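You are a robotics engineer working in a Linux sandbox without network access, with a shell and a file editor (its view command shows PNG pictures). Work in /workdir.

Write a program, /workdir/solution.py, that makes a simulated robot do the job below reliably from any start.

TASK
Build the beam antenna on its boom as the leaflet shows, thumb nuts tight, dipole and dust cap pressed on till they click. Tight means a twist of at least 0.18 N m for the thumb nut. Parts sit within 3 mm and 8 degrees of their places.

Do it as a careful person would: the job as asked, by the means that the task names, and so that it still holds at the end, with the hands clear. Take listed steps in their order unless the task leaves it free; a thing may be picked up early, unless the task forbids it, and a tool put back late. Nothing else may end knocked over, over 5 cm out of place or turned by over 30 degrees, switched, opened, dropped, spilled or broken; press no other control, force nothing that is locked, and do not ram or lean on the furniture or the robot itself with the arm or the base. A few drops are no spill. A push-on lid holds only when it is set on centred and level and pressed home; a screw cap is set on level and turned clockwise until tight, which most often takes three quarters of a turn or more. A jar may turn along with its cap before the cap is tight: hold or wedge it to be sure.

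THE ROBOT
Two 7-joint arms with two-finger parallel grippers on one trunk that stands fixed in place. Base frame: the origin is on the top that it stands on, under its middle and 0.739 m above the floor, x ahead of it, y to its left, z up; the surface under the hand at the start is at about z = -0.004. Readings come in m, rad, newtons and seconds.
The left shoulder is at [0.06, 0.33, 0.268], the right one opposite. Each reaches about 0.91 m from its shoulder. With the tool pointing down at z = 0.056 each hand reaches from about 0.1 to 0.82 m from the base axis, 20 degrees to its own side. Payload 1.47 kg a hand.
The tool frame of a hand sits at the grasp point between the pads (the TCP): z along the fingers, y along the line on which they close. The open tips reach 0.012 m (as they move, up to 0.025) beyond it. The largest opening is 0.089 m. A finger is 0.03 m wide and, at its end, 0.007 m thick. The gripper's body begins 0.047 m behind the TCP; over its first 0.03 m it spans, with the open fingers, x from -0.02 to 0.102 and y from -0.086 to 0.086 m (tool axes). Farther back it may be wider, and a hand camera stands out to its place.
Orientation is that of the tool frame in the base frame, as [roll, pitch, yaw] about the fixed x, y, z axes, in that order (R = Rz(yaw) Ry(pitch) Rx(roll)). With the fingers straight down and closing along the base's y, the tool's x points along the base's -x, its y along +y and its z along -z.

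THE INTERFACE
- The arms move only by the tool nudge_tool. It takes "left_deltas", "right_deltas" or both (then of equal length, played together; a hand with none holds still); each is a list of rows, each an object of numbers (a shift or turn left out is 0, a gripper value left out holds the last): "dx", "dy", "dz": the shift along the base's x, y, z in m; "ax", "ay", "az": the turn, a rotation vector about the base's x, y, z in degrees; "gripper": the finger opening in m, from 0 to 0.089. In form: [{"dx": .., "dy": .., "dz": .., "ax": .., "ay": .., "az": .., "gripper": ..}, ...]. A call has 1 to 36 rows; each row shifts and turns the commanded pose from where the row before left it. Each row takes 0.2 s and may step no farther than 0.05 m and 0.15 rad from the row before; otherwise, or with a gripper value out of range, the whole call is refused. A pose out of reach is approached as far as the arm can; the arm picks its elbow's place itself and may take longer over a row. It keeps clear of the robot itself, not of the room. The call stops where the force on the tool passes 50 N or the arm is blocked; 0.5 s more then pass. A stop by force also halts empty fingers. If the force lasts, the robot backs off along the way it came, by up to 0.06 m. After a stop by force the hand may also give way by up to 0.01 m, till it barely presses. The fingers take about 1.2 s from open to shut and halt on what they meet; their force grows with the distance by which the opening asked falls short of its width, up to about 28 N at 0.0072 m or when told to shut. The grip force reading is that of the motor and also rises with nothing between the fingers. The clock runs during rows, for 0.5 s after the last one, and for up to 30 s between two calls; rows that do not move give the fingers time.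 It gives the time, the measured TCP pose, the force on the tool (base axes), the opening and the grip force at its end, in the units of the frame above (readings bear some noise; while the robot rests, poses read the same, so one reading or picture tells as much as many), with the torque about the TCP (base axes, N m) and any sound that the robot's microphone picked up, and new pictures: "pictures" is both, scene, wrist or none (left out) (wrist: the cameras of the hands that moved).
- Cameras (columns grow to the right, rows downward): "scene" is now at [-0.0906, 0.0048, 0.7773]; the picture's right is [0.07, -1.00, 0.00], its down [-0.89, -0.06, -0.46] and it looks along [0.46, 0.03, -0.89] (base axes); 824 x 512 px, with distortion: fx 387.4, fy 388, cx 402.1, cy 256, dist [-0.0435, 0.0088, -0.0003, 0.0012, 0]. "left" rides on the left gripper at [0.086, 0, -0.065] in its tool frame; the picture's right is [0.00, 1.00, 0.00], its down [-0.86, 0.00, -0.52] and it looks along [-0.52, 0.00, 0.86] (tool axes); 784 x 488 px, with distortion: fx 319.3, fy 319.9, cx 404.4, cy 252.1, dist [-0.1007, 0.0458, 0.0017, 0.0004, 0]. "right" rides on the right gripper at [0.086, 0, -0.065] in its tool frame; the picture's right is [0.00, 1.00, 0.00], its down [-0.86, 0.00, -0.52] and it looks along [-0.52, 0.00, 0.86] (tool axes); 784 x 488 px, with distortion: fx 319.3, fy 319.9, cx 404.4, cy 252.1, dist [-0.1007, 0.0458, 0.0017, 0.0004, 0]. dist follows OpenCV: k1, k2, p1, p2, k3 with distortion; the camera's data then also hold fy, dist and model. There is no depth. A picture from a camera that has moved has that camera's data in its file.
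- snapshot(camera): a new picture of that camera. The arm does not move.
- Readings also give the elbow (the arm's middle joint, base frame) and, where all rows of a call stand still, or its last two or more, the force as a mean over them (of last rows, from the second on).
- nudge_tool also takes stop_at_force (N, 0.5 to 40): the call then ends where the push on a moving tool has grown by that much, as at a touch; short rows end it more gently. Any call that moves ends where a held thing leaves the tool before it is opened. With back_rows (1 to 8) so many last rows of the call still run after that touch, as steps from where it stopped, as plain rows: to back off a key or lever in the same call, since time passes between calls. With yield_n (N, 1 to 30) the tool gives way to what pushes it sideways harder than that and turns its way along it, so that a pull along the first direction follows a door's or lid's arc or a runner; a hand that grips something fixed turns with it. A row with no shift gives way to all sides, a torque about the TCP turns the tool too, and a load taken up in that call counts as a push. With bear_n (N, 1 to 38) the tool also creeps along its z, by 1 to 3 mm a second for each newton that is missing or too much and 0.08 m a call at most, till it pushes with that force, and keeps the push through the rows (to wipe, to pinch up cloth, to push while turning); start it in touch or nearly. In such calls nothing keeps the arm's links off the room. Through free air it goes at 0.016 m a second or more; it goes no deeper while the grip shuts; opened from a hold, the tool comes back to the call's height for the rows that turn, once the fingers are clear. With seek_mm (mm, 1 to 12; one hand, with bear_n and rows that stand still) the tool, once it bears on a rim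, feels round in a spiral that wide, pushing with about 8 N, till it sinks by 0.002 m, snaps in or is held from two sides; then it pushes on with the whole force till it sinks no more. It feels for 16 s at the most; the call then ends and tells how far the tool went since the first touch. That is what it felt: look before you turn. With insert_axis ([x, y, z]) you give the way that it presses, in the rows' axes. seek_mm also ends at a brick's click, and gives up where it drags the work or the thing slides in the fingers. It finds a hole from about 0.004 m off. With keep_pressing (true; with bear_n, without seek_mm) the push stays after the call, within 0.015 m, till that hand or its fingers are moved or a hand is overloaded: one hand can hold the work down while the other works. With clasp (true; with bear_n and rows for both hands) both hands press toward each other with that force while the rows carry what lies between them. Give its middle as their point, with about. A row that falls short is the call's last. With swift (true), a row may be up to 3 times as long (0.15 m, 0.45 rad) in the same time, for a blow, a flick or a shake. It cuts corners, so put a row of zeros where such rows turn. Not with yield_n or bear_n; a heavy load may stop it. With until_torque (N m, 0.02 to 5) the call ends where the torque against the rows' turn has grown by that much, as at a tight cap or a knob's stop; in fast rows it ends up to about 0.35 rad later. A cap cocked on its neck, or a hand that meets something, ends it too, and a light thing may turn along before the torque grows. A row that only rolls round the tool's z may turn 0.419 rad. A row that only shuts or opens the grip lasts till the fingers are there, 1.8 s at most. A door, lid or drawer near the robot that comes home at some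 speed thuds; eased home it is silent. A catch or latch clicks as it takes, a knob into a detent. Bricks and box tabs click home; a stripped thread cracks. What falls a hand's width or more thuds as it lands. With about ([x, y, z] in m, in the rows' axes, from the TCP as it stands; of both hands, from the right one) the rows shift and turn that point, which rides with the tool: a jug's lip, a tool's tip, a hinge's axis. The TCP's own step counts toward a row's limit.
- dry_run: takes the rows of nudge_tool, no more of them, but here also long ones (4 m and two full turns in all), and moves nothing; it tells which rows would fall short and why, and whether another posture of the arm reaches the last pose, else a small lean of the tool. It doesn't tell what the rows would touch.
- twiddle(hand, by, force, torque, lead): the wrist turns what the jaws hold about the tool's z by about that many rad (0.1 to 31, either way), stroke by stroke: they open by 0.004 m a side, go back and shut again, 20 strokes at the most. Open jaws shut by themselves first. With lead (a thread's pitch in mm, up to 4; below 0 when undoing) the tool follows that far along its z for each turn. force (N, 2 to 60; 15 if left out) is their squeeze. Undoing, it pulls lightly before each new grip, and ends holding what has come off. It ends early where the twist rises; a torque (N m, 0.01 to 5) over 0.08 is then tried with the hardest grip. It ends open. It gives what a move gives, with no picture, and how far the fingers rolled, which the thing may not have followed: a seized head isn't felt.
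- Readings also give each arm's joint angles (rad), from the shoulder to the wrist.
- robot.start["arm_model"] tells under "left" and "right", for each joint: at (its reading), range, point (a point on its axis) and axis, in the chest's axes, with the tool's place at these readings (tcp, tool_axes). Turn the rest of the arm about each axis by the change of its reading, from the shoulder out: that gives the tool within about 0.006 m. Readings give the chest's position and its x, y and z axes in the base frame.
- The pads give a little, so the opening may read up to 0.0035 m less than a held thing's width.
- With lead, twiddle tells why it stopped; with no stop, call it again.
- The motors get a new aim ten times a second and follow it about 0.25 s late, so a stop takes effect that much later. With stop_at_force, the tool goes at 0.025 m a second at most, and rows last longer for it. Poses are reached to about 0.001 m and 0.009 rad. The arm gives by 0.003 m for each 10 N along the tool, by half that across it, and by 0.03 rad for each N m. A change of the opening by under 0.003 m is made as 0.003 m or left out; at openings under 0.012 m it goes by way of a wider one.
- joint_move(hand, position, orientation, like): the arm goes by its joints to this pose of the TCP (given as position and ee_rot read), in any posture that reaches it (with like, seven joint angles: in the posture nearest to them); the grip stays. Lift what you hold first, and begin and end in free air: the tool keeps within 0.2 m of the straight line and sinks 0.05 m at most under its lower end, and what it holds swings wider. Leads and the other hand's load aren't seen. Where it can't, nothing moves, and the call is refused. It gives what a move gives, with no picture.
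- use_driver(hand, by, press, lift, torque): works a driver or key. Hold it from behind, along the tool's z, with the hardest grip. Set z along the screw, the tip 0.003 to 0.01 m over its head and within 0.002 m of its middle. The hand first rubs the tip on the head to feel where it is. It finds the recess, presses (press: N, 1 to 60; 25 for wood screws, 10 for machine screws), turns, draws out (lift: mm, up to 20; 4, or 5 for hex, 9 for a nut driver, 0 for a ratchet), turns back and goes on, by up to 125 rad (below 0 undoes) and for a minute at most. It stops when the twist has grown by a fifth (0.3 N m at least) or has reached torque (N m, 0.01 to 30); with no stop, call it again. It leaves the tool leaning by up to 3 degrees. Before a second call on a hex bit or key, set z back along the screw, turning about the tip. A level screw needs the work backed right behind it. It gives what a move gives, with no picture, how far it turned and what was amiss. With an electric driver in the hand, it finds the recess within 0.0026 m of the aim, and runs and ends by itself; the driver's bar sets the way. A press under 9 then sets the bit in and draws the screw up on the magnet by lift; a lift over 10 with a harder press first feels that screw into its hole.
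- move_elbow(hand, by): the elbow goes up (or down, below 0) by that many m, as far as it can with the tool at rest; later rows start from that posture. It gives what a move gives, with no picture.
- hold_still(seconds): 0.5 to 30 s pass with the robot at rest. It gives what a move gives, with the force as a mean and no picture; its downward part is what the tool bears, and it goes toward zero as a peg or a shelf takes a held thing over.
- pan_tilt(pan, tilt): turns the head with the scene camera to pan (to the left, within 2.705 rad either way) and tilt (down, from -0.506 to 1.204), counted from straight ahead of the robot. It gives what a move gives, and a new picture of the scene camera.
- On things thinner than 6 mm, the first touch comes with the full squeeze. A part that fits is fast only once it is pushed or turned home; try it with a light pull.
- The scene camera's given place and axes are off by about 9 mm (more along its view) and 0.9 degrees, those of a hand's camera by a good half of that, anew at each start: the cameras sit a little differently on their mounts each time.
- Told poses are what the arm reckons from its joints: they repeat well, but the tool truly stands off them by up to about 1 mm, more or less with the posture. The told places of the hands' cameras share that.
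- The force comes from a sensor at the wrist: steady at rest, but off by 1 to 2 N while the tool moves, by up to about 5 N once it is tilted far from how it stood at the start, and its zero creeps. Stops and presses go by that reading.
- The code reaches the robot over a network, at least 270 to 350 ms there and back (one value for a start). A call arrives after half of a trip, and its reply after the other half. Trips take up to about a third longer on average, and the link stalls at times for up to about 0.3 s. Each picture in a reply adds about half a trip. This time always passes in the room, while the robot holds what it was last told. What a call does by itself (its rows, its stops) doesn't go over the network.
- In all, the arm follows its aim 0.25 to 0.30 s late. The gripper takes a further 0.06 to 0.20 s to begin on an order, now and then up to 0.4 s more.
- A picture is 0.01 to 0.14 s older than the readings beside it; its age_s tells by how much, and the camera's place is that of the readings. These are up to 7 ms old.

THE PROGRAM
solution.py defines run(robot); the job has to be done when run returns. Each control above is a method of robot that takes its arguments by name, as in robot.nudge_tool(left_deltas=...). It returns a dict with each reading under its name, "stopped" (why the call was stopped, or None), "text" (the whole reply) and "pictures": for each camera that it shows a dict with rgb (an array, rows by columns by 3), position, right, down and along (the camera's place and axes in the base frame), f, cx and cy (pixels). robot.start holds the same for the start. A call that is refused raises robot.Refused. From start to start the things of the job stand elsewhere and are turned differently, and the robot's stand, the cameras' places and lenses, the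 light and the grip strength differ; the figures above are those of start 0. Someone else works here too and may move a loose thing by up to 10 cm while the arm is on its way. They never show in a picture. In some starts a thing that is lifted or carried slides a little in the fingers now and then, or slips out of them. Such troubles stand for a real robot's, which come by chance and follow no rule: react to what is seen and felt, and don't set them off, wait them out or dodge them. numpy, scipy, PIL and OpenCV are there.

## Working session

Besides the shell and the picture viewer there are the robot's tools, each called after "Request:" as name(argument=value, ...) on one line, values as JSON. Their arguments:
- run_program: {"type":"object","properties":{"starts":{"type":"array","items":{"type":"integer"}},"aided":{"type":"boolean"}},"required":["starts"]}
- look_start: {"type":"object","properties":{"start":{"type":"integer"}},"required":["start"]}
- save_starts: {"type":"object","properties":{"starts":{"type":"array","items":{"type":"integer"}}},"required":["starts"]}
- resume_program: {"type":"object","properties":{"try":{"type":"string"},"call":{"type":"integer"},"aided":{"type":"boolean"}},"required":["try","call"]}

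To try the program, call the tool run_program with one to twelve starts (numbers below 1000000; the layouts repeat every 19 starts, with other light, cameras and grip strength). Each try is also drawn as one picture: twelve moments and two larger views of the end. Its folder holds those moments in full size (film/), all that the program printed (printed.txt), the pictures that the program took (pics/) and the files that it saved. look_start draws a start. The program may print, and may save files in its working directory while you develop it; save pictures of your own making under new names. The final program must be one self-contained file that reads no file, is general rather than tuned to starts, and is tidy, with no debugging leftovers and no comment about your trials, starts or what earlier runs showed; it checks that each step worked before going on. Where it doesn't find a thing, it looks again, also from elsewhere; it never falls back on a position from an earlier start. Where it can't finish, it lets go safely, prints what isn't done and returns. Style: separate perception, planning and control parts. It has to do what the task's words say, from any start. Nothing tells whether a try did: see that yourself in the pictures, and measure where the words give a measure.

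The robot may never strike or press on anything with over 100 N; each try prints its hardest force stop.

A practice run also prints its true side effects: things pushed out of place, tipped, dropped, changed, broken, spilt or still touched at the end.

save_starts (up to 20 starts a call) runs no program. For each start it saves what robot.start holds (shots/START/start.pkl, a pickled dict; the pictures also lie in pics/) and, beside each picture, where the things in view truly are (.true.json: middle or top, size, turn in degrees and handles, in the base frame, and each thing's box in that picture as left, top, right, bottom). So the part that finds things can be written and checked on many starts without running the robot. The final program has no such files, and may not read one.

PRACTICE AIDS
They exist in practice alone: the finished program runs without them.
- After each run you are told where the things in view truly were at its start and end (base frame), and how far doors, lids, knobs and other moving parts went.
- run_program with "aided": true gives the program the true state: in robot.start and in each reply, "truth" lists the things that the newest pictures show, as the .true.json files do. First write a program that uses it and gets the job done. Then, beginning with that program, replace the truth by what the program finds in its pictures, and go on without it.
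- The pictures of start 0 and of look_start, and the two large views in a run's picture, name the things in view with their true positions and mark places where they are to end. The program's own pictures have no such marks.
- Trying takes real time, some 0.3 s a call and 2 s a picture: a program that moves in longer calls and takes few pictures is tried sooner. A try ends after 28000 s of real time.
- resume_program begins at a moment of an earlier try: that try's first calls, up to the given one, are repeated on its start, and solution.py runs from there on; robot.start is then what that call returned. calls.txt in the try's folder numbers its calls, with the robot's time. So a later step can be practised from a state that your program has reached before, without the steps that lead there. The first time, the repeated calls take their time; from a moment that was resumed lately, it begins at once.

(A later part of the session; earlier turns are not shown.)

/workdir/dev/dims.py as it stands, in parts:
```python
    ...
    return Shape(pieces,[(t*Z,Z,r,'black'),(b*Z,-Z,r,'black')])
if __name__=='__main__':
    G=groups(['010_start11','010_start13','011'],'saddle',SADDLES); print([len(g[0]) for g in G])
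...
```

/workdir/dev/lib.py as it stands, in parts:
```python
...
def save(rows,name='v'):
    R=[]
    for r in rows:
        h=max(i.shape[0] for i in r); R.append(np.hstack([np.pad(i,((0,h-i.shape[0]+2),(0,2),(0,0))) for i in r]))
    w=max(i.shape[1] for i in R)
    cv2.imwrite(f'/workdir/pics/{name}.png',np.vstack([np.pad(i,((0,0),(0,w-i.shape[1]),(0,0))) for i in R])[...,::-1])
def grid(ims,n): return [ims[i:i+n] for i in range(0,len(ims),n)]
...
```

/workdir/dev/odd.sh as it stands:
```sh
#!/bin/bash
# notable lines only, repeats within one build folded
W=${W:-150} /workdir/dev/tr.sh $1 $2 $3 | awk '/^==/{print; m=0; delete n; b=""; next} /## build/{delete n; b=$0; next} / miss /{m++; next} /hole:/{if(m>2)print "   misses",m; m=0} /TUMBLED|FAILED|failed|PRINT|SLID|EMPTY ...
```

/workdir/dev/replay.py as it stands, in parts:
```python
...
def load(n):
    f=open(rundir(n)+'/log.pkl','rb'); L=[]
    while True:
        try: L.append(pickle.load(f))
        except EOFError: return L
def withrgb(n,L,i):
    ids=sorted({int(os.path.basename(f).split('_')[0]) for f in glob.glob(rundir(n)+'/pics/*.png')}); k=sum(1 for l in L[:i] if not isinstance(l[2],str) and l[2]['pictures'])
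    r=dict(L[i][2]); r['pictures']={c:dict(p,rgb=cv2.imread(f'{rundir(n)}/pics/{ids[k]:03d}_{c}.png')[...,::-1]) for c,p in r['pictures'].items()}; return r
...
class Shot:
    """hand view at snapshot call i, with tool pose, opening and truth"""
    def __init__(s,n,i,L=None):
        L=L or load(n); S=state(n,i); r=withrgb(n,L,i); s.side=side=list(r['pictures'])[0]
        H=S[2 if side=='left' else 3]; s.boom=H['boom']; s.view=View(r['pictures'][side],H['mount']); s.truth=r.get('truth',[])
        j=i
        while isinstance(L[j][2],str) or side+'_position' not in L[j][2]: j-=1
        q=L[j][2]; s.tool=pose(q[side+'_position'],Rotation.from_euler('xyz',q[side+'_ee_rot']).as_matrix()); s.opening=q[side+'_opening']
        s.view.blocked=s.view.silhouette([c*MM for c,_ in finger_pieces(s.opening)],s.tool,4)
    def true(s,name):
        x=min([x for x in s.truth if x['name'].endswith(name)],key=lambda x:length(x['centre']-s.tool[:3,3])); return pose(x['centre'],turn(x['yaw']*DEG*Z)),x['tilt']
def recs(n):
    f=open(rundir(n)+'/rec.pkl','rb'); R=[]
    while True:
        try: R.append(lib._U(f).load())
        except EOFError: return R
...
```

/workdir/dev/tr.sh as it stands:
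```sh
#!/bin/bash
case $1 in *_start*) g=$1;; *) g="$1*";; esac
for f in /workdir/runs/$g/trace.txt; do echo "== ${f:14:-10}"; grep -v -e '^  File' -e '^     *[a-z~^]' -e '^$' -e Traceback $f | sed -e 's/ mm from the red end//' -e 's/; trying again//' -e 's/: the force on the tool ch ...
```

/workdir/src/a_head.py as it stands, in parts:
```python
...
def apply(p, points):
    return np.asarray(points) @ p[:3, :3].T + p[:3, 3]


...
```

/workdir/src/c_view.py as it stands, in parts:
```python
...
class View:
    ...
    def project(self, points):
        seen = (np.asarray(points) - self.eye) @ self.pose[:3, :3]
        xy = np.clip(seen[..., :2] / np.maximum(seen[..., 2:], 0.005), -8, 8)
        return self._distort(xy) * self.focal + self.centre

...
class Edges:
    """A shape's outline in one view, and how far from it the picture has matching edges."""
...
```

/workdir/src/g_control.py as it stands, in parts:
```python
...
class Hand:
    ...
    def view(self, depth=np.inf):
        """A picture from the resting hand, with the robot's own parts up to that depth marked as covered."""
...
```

```bash
cd /workdir; W=130 dev/odd.sh 021 | grep -v '!! ' | sed -e 's/ mm from.*//' | cut -c1-125 | head -150
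```

```text
== 021_start26
 71 120 tumble failed the saddle has been moved
 74 127 ## build saddle 31
104 179 inspect SLID [-2.3 2.7 0. ] sup 0.61 open 30.0 err [ 0.5 -2.7 -2.1] yaw -98.0 tilt 0
130 220 ## build red element 31
193 330 tumble failed the thumb nut has shifted in the fingers
194 332 ## put_down right
202 351 ## build thumb nut 31
269 464 ## pass_on left
279 490 ## pass_on right
280 490 REFUSED joint_move was refused: it found no way there; nothing moved
291 517 ## put_down left
297 533 TUMBLED dipole
297 533 ## build dipole 106
307 552 identify dipole [500.7 -324.2 11.7 | -25.2 90.0 -71.9] 0.77 err [-0.3 -0.2 -0.3] yaw -77.0 tilt 90
320 575 ## pass_on right
377 673 tumble failed no grip on the dust cap is in reach
379 680 ## build dust cap 106
386 694 PRINT no grip on the dust cap is in reach
411 732 PRINT the fingers missed the dust cap
419 749 PRINT no grip on the dust cap is in reach
440 796 FAILED no grip on the dust cap is in reach
441 800 END cpu 53
== 021_start29
 83 132 ## pass_on right
 92 155 ## put_down left
 98 171 TUMBLED saddle
 98 171 ## build saddle 31
105 181 identify saddle [356.9 141.2 4.4 | 180.0 0.0 -90.1] 0.75 err [-1.1 0.2 0.4] yaw -90.0 tilt 180
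118 204 ## pass_on left
122 211 inspect SLID [-0.4 2.1 0. ] sup 0.68 open 24.1 err [-0.6 -0.5 -0.6] yaw 89.0 tilt 105
135 232 ## put_down right
137 234 REFUSED joint_move was refused: it found no way there; nothing moved
139 237 REFUSED joint_move was refused: it found no way there; nothing moved
189 321 ## build red element 31
208 353 inspect SLID [-3.1 1.1 0.3] sup 0.49 open 11.9 err [-2.3 -0.1 0.6] yaw -63.0 tilt 0
208 353 ## put_down left
209 355 PRINT there is no place to lay the red element down
209 355 ## put_down left
210 357 PRINT there is no place to lay the red element down
213 363 FAILED there is no place to lay the red element down
237 408 ## pass_on right
241 419 > {} z311.8 F [-0.2, -0.1, 0.2] heard: thud
252 439 REFUSED joint_move was refused: it found no way there; nothing moved
258 457 TUMBLED thumb nut
258 457 ## build thumb nut 31
265 468 identify thumb nut [352.0 186.6 0.2 | 180.0 0.0 -169.2] 0.80 err [-1. -0.4 0.2] yaw -2.0 tilt 180
278 490 ## pass_on left
279 494 > joint_move {} z58.0 F [-0.6, 0.3, -0.6] stopped (left hand): the held thing left the tool
281 497 PRINT the left arm stopped: stopped (left hand): the held thing left the tool
339 591 > {'stop_at_force': 8} z65.3 F [-0.3, -0.3, -0.1] stopped in row 5 (left hand): the held thing left the tool
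341 592 tumble failed the dipole slipped out of the fingers
344 600 ## build dipole 106
375 650 > {'stop_at_force': 6} z107.9 F [-0.7, 0.0, 0.9] stopped in row 3 (left hand) TOUCH
423 722 ## pass_on right
432 743 ## put_down left
438 759 TUMBLED dust cap
438 759 ## build dust cap 106
445 769 identify dust cap [352.0 186.8 0.2 | 180.0 0.0 -171.0] 0.91 err [-1. -0.2 -0.8] yaw -17.0 tilt 180
459 793 ## pass_on left
460 793 REFUSED joint_move was refused: it found no way there; nothing moved
461 793 REFUSED joint_move was refused: it found no way there; nothing moved
486 833 PRINT the dust cap has shifted in the fingers
486 833 ## put_down right
548 938 ## press_home left dust cap 106 mm fr
581 987 END cpu 64
== 021_start33
 74 113 ## pass_on right
 83 134 ## put_down left
 89 150 TUMBLED saddle
 89 150 ## build saddle 31
 96 160 identify saddle [270.6 63.0 10.7 | 180.0 -0.0 -134.6] 0.79 err [-0.4 -0. 0.7] yaw -135.0 tilt 180
108 181 ## pass_on left
127 212 inspect SLID [-4.8 3.2 -0. ] sup 0.70 open 23.9 err [-0.1 3.2 3.2] yaw 0.0 tilt 120
127 212 ## put_down right
161 275 inspect SLID [ 2.6 1.1 -0.1] sup 0.58 open 30.0 err [-0.9 2.3 4.4] yaw 91.0 tilt 0
   misses 6
189 318 ## build red element 31
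253 417 inspect SLID [ 7.6 -3.4 0. ] sup 0.18 open 25.6 err [ 8.5 0.2 -0.9] yaw 54.0 tilt 1
253 417 ## pass_on right
263 441 ## put_down left
269 457 TUMBLED thumb nut
269 457 ## build thumb nut 31
278 473 identify thumb nut [227.0 -27.4 6.4 | -180.0 0.0 175.5] 0.82 err [-0. -0.4 0.4] yaw -97.0 tilt 180
291 493 ## pass_on right
310 525 PRINT the thumb nut has shifted in the fingers
310 525 ## put_down left
311 525 REFUSED joint_move was refused: it found no way there; nothing moved
378 638 ## pass_on left
389 666 ## pass_on right
390 666 REFUSED joint_move was refused: it found no way there; nothing moved
402 694 ## put_down left
408 707 TUMBLED dipole
408 707 ## build dipole 106
415 716 identify dipole [221.2 17.0 19.5 | 180.0 -0.0 90.6] 0.73 err [ 0.2 -0. 0.5] yaw -90.0 tilt 180
427 739 ## pass_on left
431 748 inspect SLID [ 0.5 2.3 -0.1] sup 0.45 open 30.0 err [-0.1 0.6 1.2] yaw -91.0 tilt 135
446 772 ## pass_on right
447 772 REFUSED joint_move was refused: it found no way there; nothing moved
463 804 PRINT the fingers missed the dipole
463 804 ## pass_on right
553 949 ## put_down left
559 966 TUMBLED dust cap
559 966 ## build dust cap 106
567 980 identify dust cap [135.2 62.0 7.4 | -180.0 -0.0 -176.2] 0.92 err [-0.8 -0. 0.4] yaw 65.0 tilt 180
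580 1000 ## pass_on left
597 1029 PRINT the dust cap has shifted in the fingers
597 1029 ## put_down right
654 1122 ## press_home right dust cap 106 mm fr
685 1168 END cpu 71
```

```bash
cd /workdir/dev; W=130 ./tr.sh 021_start29 189 209 | grep take; W=130 ./tr.sh 021_start26 379 412 | grep 'take\|identify'; cat > seehand.py <<'E'
from replay import *
def seehand(n,c):
    L=load(n)
    while L[c][0]!='snapshot': c-=1
    s=Shot(n,c,L); im=np.ascontiguousarray(list(withrgb(n,L,c)['pictures'].values())[0]['rgb']); R=[r for r in recs(n) if r[1]=='inspect' and r[0]==c]
    im=(255*(im/255.)**0.6).astype(np.uint8); k=2; cx,cy=s.view.project(apply(s.tool,0.02*Z)).astype(int); o=np.array([cx-80,cy-70])
    im=cv2.resize(im[o[1]:o[1]+140,o[0]:o[0]+160],None,fx=k,fy=k,interpolation=cv2.INTER_CUBIC)
    for r in R:
        for held,col in ((r[3],(0,255,0)),(r[4],(255,0,255))):
            for p in Edges(s.view,r[2].shape,s.tool@held,3).pixels: cv2.circle(im,tuple(np.round((p-o+.5)*k-.5).astype(int).tolist()),1,col,-1)
    return cv2.putText(im,f'{n[4:]}:{c}',(3,14),0,.45,(255,255,0))
if __name__=='__main__':
    import sys
    save(grid([seehand(*(lambda a,b:(a,int(b)))(*x.split(':'))) for x in sys.argv[1:]],4))
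E
python seehand.py 021_start26:104 021_start26:193 021_start33:161 021_start33:253 021_start33:127 021_start33:310 021_start33:597 020_start21:166
```

```text
196 332 take left grip(w12 lean45 c3.7) slant 45 spare 16
385 691 identify dust cap [110.4 -261.9 4.1 | -0.0 -0.0 123.6] 0.89 err [0.4 0.1 0.1] yaw -126.0 tilt 0
392 706 identify dust cap [110.4 -261.9 4.3 | -0.0 -0.0 150.7] 0.89 err [0.4 0.1 0.3] yaw -126.0 tilt 0
392 706 take right grip(w21 lean30 c5.3) slant 30 spare 16
```

View /workdir/pics/v.png

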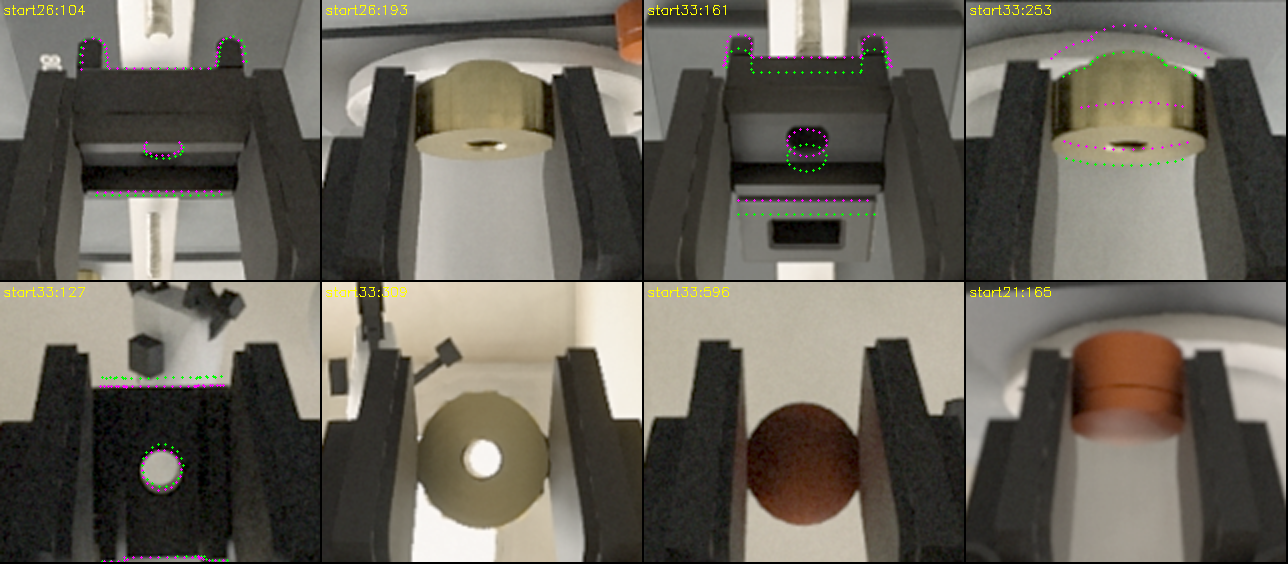

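```bash
cd /workdir && wc -l src/*.py && cat src/a_head.py src/b_shapes.py src/b_skinds.py
```

```text
    96 src/a_head.py
   221 src/b_shapes.py
    40 src/b_skinds.py
   199 src/c_view.py
   189 src/d_find.py
    35 src/d_scene.py
   114 src/e_arm.py
   437 src/f_plan.py
    40 src/f_seats.py
   200 src/g_control.py
   625 src/h_job.py
  2196 total
"""Builds the beam antenna: saddles, elements, thumb nuts, dipole and dust cap.

Parts of this file: geometry, shapes, perception, planning, control, the job.
Lengths are in metres, angles in radians, and poses are 4 x 4 matrices.
"""
import contextlib
import itertools

import cv2
import numpy as np
from scipy.spatial import ConvexHull
from scipy.spatial.transform import Rotation

# ======================================================================
# Geometry
# ======================================================================

MM = 0.001
DEG = np.pi / 180
X, Y, Z = np.eye(3)


def unit(v):
    v = np.asarray(v, float)
    return v / np.maximum(np.linalg.norm(v, axis=-1, keepdims=True), 1e-12)


def length(v):
    return np.linalg.norm(v, axis=-1)


def turn(vector):
    """Rotation matrix of a rotation vector."""
    return Rotation.from_rotvec(vector).as_matrix()


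def turn_vector(matrix):
    return Rotation.from_matrix(matrix).as_rotvec()


def angle_between(a, b):
    return np.arccos(np.clip((unit(a) * unit(b)).sum(-1), -1, 1))


def align(a, b):
    """The shortest rotation that takes direction a to direction b."""
    axis = np.cross(a, b)
    if length(axis) < 1e-9:
        axis = np.cross(a, [0.6, 0.48, 0.64])
    return turn(unit(axis) * angle_between(a, b))


def pose(place=(0, 0, 0), axes=np.eye(3)):
    matrix = np.eye(4)
    matrix[:3, :3], matrix[:3, 3] = axes, place
    return matrix


def inverse(p):
    return pose(-p[:3, :3].T @ p[:3, 3], p[:3, :3].T)


def apply(p, points):
    return np.asarray(points) @ p[:3, :3].T + p[:3, 3]


def shifted(p, by):
    return pose(p[:3, 3] + by, p[:3, :3])


def stepped(p, step):
    """The pose after a shift and a turn, both given in its own axes."""
    return p @ pose(step[:3], turn(step[3:]))


def step_between(a, b):
    d = inverse(a) @ b
    return np.r_[d[:3, 3], turn_vector(d[:3, :3])]


def levelled(p):
    """The pose with the axis that is nearest to upright set exactly so."""
    axis = p[:3, np.abs(p[2, :3]).argmax()]
    return pose(p[:3, 3], align(axis * np.sign(axis[2]), Z) @ p[:3, :3])


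def heading(v):
    return np.arctan2(v[1], v[0])


def bearing(angle):
    return np.array([np.cos(angle), np.sin(angle), 0.0])


def wrap(angle):
    return (angle + np.pi) % (2 * np.pi) - np.pi


# ======================================================================
# Shapes: what the things look like (measures in mm)
# ======================================================================

# Weights of red, green and blue that are higher on a material than around it.
TINTS = {
    "black": (-0.33, -0.34, -0.33),
    "white": (0.33, 0.34, 0.33),
    "brass": (0.6, 0.5, -0.95),
    "wood": (1.2, -0.2, -1.0),
    "orange": (0.9, -0.5, -0.4),
    "red": (0.8, -1.1, 0.3),
    "gold": (0.3, 0.7, -1.0),
    "green": (-1.0, 1.1, -0.1),
    "blue": (-0.9, -0.1, 1.0),
}


def block(x, y, z, rounding=0.0):
    """Corners of a block with the given ranges, its edges rounded."""
    corners = np.array(list(itertools.product(x, y, z)), float)
    if not rounding:
        return corners
    out = np.sign(corners - corners.mean(0))
    cuts = 0.586 * rounding * (1 - np.eye(3))
    return (corners[:, None] - out[:, None] * cuts).reshape(-1, 3)


def rod(a, b, radius, sides=24):
    """Corners of a round bar from a to b."""
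    angles = np.arange(sides) * 2 * np.pi / sides
    ring = np.c_[np.cos(angles), np.sin(angles), 0 * angles] @ align(Z, np.subtract(b, a)).T
    return np.r_[a + radius * ring, b + radius * ring]


class Shape:
    """Convex pieces, each of one material, with points sampled along their edges.

    A piece without a material hides others but gives no edges. A disc is
    (middle, outward axis, radius, material): a round patch of that material,
    or, with a negative radius, a hole in it.
    With top_only, just the face that is turned up to the light gives edges.
    """

    def __init__(self, pieces, discs=(), spacing=1.5, top_only=False):
        self.top_only = top_only
        self.pieces = [np.asarray(corners, float) * MM for corners, _ in pieces]
        self.materials = [material for _, material in pieces]
        self.corners = np.concatenate(self.pieces)
        self.radius = length(self.corners).max()
        hulls = [ConvexHull(p) for p in self.pieces]
        planes = [np.unique(h.equations.round(7), axis=0) for h in hulls]
        self.planes = np.concatenate(planes)
        self.first_plane = np.cumsum([0] + [len(p) for p in planes[:-1]])
        rows = []
        for hull, material in zip(hulls, self.materials):
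            if material:
                rows += self._edge_rows(hull, TINTS[material], spacing * MM)
        rows = np.array(rows)
        outside = rows[:, :3] + 0.2 * MM * unit(rows[:, 6:9] + rows[:, 9:12])
        rows = list(rows[self.distance(outside) > 0])
        for middle, axis, radius, material in discs:
            count = round(2 * np.pi * abs(radius) / 1.2)
            for spoke in rod(np.zeros(3), axis, 1.0, count)[:count]:
                rows.append(np.r_[(middle + radius * spoke) * MM, np.cross(axis, spoke),
                                  axis, spoke, TINTS[material], 1])
        rows = np.array(rows)
        self.points, self.along, self.face_a, self.face_b, self.tint = np.split(rows[:, :15], 5, 1)
        self.on_disc = rows[:, 15] > 0
        tints = np.array([TINTS.get(m, (0, 0, 0)) for m in self.materials])
        self.alike = (self.tint[:, None] == tints).all(2)

    @staticmethod
    def _edge_rows(hull, tint, spacing):
        rows = []
        for i, neighbours in enumerate(hull.neighbors):
            for k, j in enumerate(neighbours):
                face_a, face_b = hull.equations[[i, j], :3]
                if j > i and face_a @ face_b < 0.9999:
                    a, b = hull.points[np.delete(hull.simplices[i], k)]
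                    count = round(length(b - a) / spacing)
                    rows += [np.r_[a + (b - a) * (n + 0.5) / count, unit(b - a), face_a, face_b, tint, 0]
                             for n in range(count)]
        return rows

    def distance(self, points):
        """About how far points lie outside the shape."""
        heights = points @ self.planes[:, :3].T + self.planes[:, 3]
        return np.maximum.reduceat(heights, self.first_plane, 1).min(1)

    def crossings(self, eye, points):
        """Where the lines from eye (0) through points (1) enter each piece; inf for a miss."""
        height = self.planes[:, :3] @ eye + self.planes[:, 3]
        slope = (points - eye) @ self.planes[:, :3].T
        at = -height / np.where(np.abs(slope) < 1e-12, 1e-12, slope)
        enter = np.maximum.reduceat(np.where(slope < 0, at, 0), self.first_plane, 1)
        leave = np.minimum.reduceat(np.where(slope < 0, np.inf, at), self.first_plane, 1)
        return np.where(enter < leave, enter, np.inf)

    def outline(self, place, eye):
        """Numbers of the edge points on the outline seen from eye, and their outward directions."""
        if self.top_only:
            up_a, up_b = self.face_a @ place[2, :3] > 0.707, self.face_b @ place[2, :3] > 0.707
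            index = np.flatnonzero(up_a | (up_b & ~self.on_disc))
            return index, np.where(up_a[:, None], self.face_b, self.face_a)[index]
        eye = apply(inverse(place), eye)
        sight = unit(eye - self.points)
        facing_a, facing_b = (self.face_a * sight).sum(1), (self.face_b * sight).sum(1)
        index = np.flatnonzero(np.where(self.on_disc, facing_a > 0.3, facing_a * facing_b < 0))
        out = unit(np.cross(self.along[index], sight[index]))
        disc = self.on_disc[index]
        away = self.face_b[index] + ~disc[:, None] * self.face_a[index]
        out *= np.sign((out * away).sum(1))[:, None]
        beside = self.points[index] + 0.5 * MM * np.where(disc[:, None], self.face_a[index], out)
        at = self.crossings(eye, beside)
        hidden = (at < 1).any(1)
        blends = (np.isfinite(at) & self.alike[index]).any(1) & ~disc
        return index[~hidden & ~blends], out[~hidden & ~blends]


def tip_reach(opening):
    """How far the finger tips stand beyond the TCP; they swing out on their links as they shut."""
    return np.sqrt(0.055 ** 2 - (opening / 2 - 0.009) ** 2) - 0.0297


def prism(profile, axis, ends):
    """Corners of a flat profile drawn out along an axis."""
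    return np.array([np.insert(p, axis, end) for p in np.array(profile, float) for end in ends])


def finger_plate(half_width, faces, root, tip, rounding):
    arc = np.linspace(0, np.pi / 2, 4)
    profile = [(side * (half_width - rounding + rounding * np.cos(a)), tip - rounding + rounding * np.sin(a))
               for side in (1, -1) for a in arc]
    return prism(profile + [(half_width, root), (-half_width, root)], 1, faces)


def finger_pieces(opening):
    """Both fingers in the tool's axes."""
    half, tip = opening / MM / 2, tip_reach(opening) / MM
    pieces = []
    for side in (1, -1):
        def faces(a, b):
            return side * (half + a), side * (half + b)
        pieces += [(finger_plate(14.8, faces(0, 3), tip - 42, tip - 1.6, 3.2), "black"),
                   (finger_plate(15.1, faces(2.2, 7.45), tip - 44, tip, 3.2), "black"),
                   (finger_plate(8, faces(6, 13.7), tip - 44, tip - 7.6, 7), "black"),
                   (block((-12, 17), faces(-1, 22), (tip - 60, tip - 38)), None),
                   (block((-12, 12), faces(-1, 42), (tip - 80, tip - 50)), None)]
    return pieces


STUD_PLACES = (-163, -8, 77, 162)
STUD_TOP = 96
BOOM_TOP = 70
SOCKET_PLACE = -88
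SOCKET_TOP = 84.3
ELEMENT_LENGTHS = {"red": 186, "gold": 160, "green": 153, "blue": 146}


def boom_shape():
    """x runs from the red end to the black end; the origin is under the middle, on the bench."""
    return Shape([(block((-186.4, 186.2), (-9.85, 9.85), (BOOM_TOP - 0.3, BOOM_TOP)), "white"),
                  (block((-186.4, 186.2), (-9.3, 9.3), (50, BOOM_TOP - 0.3)), None),
                  (block((-193.7, -186.4), (-10.5, 10.5), (49.5, 70.5)), "red"),
                  (block((186.2, 193.1), (-10.5, 10.5), (49.5, 70.5)), "black"),
                  (block((SOCKET_PLACE - 14.6, SOCKET_PLACE + 14.8), (-19.6, 19.6), (BOOM_TOP, SOCKET_TOP), 1), "black"),
                  (block((-112.5, 107), (-59.6, 59.6), (0, 14.9), 2), "black"),
                  (rod((-3, 0, 15), (-3, 0, 50), 12, 12), None)]
                 + [(rod((x, 0, BOOM_TOP), (x, 0, STUD_TOP - 0.4), 2.8, 12), "white") for x in STUD_PLACES],
                 spacing=2.5)


def saddle_shape():
    """Two legs that straddle the boom, and above them a groove along y."""
    pieces = [(block((-11.92, 11.92), (-14.9, 14.9), (-2.8, 6.5)), "black")]
    for side in (1, -1):
        leg = [(10.5, -2), (10.5, -8), (12, -9.8), (13.9, -9.8), (14.8, -8.3), (14.8, -2)]
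        rib = [(6.3, 6), (6.3, 8.9), (8.2, 10.35), (10.85, 10.35), (11.87, 9), (11.87, 6)]
        pieces += [(prism(np.array(leg) * (side, 1), 0, (-11.8, 11.8)), "black"),
                   (prism(np.array(rib) * (side, 1), 1, (-14.8, 14.8)), "black")]
    return Shape(pieces, [(6.5 * Z, Z, 3.5, "black"), (-2.8 * Z, -Z, 3.5, "black")])


def dipole_shape():
    """A box with the plug below, the connector above and the loop along y."""
    pieces = [(block((-14.85, 14.85), (-20, 20), (-10.7, 9), 2.9), "white"),
              (block((-5.9, 5.9), (-9.9, 9.9), (-19.3, -9), 1), "brass"),
              (rod(8.9 * Z, 19 * Z, 6.9), None)]
    for side in (1, -1):
        bend = [(10.5 * np.cos(a), side * (72.4 + 10.5 * np.sin(a)), -0.2) for a in np.linspace(0, np.pi, 5)]
        path = np.array([(10.5, side * 19, -0.2)] + bend + [(-10.5, side * 19, -0.2)])
        pieces += [(rod(a, b, 1.8, 8), "white") for a, b in zip(path, path[1:])]
    return Shape(pieces, [(19.1 * Z, Z, 6, "white")], spacing=2.5)


def element_shape(colour):
    half = ELEMENT_LENGTHS[colour] / 2 - 0.2
    return Shape([(block((-5.75, 5.75), (-half, half), (-4, 4)), colour)],
                 [(4 * side * Z, side * Z, -3.55, colour) for side in (1, -1)], spacing=2, top_only=True)


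def nut_shape():
    """A wheel with a collar below."""
    return Shape([(rod(-2.5 * Z, 7.1 * Z, 12.5, 48), "brass"), (rod(-6.8 * Z, -2.5 * Z, 6.4), "brass")],
                 [(7.1 * Z, Z, 12.4, "white"), (-2.5 * Z, -Z, 12.4, "white"),
                  (7.1 * Z, Z, 3.4, "black"), (-6.8 * Z, -Z, 3.4, "black")])


BOOM = boom_shape()
SADDLE = saddle_shape()
DIPOLE = dipole_shape()
NUT = nut_shape()
CAP = Shape([(rod(-6.8 * Z, 6.8 * Z, 10.35, 48), "orange")], [(-6.8 * Z, -Z, 7.5, "black")])
LEAFLET = Shape([(prism([(-96, 2), (-95, 1), (43, 264), (44, 263)], 0, (-210, 210)), "white")], spacing=8)
RACK_BLOCKS = [((-100, 100), (-60, 60), (0, 6)), ((57, 93), (-23, 23), (6, 20)),
               ((-100, 50), (39, 51), (6, 18)), ((-100, 50), (-51, -39), (6, 18))]
RACK = Shape([(block(*ranges), "wood") for ranges in RACK_BLOCKS], spacing=5, top_only=True)
BOARD = Shape([(block((-95, 95), (-100, 100), (7.5, 8)), "white")], spacing=6)


class Kind:
    """A sort of part.

    jaws lists the part's axes along which it can be gripped, each with its width;
    tips is the height of the finger tips over the part's origin in a grip from above;
    rests are the ways it can lie; spins is how many turns about z look the same (0: all);
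    flat is the thickness of a long part's ends, and how far past their middle the tips reach from the edge;
    bounds are the ranges of boxes that hold the part between them.
    """

    def __init__(self, name, shape, colour, jaws, tips, rests, spins, flat=None, bounds=None):
        self.name, self.shape, self.colour, self.spins, self.flat = name, shape, colour, spins, flat
        self.jaws = [(side * axis, width * MM) for axis, width in jaws for side in (1, -1)]
        self.tips = tips * MM
        self.rests = [turn(np.multiply(rest, DEG)) for rest in rests]
        self.bounds = bounds or [np.c_[shape.corners.min(0), shape.corners.max(0)] / MM]
        self.long = shape.radius > 0.05

    def alikes(self, place):
        """The poses that cannot be told from this one."""
        count = self.spins or 24
        return [place @ pose(axes=turn(2 * np.pi * i / count * Z)) for i in range(count)]


def round_jaws(width):
    return [(bearing(a * DEG), width) for a in range(0, 180, 15)]


SADDLES = Kind("saddle", SADDLE, "black", [(X, 24), (Y, 30)], -1.5,
               [(0, 0, 0), (0, 90, 0), (90, 0, 0), (180, 0, 0), (18, 0, 0)], 2)
NUTS = Kind("thumb nut", NUT, "brass", round_jaws(26), -4, [(0, 0, 0), (180, 0, 0), (35, 0, 0), (90, 0, 0)], 0)
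CAPS = Kind("dust cap", CAP, "orange", round_jaws(21), -3.5, [(0, 0, 0), (180, 0, 0), (30, 0, 0), (90, 0, 0)], 0)
DIPOLES = Kind("dipole", DIPOLE, "white", [(X, 30)], -6.5,
               [(0, a, 0) for a in (0, 90, -90, 40, -40, 135, -135, 180)], 2, (4, 11),
               [((-15, 15), (-85, 85), (-11, 9.5)), ((-7, 7), (-7, 7), (-19, 19))])
ELEMENTS = [Kind(colour + " element", element_shape(colour), colour, [(X, 12)], -2.5,
                 [(0, 0, 0), (0, 90, 0)], 2, (8, 3)) for colour in ELEMENT_LENGTHS]
PUSH_FITS = DIPOLES, CAPS
```

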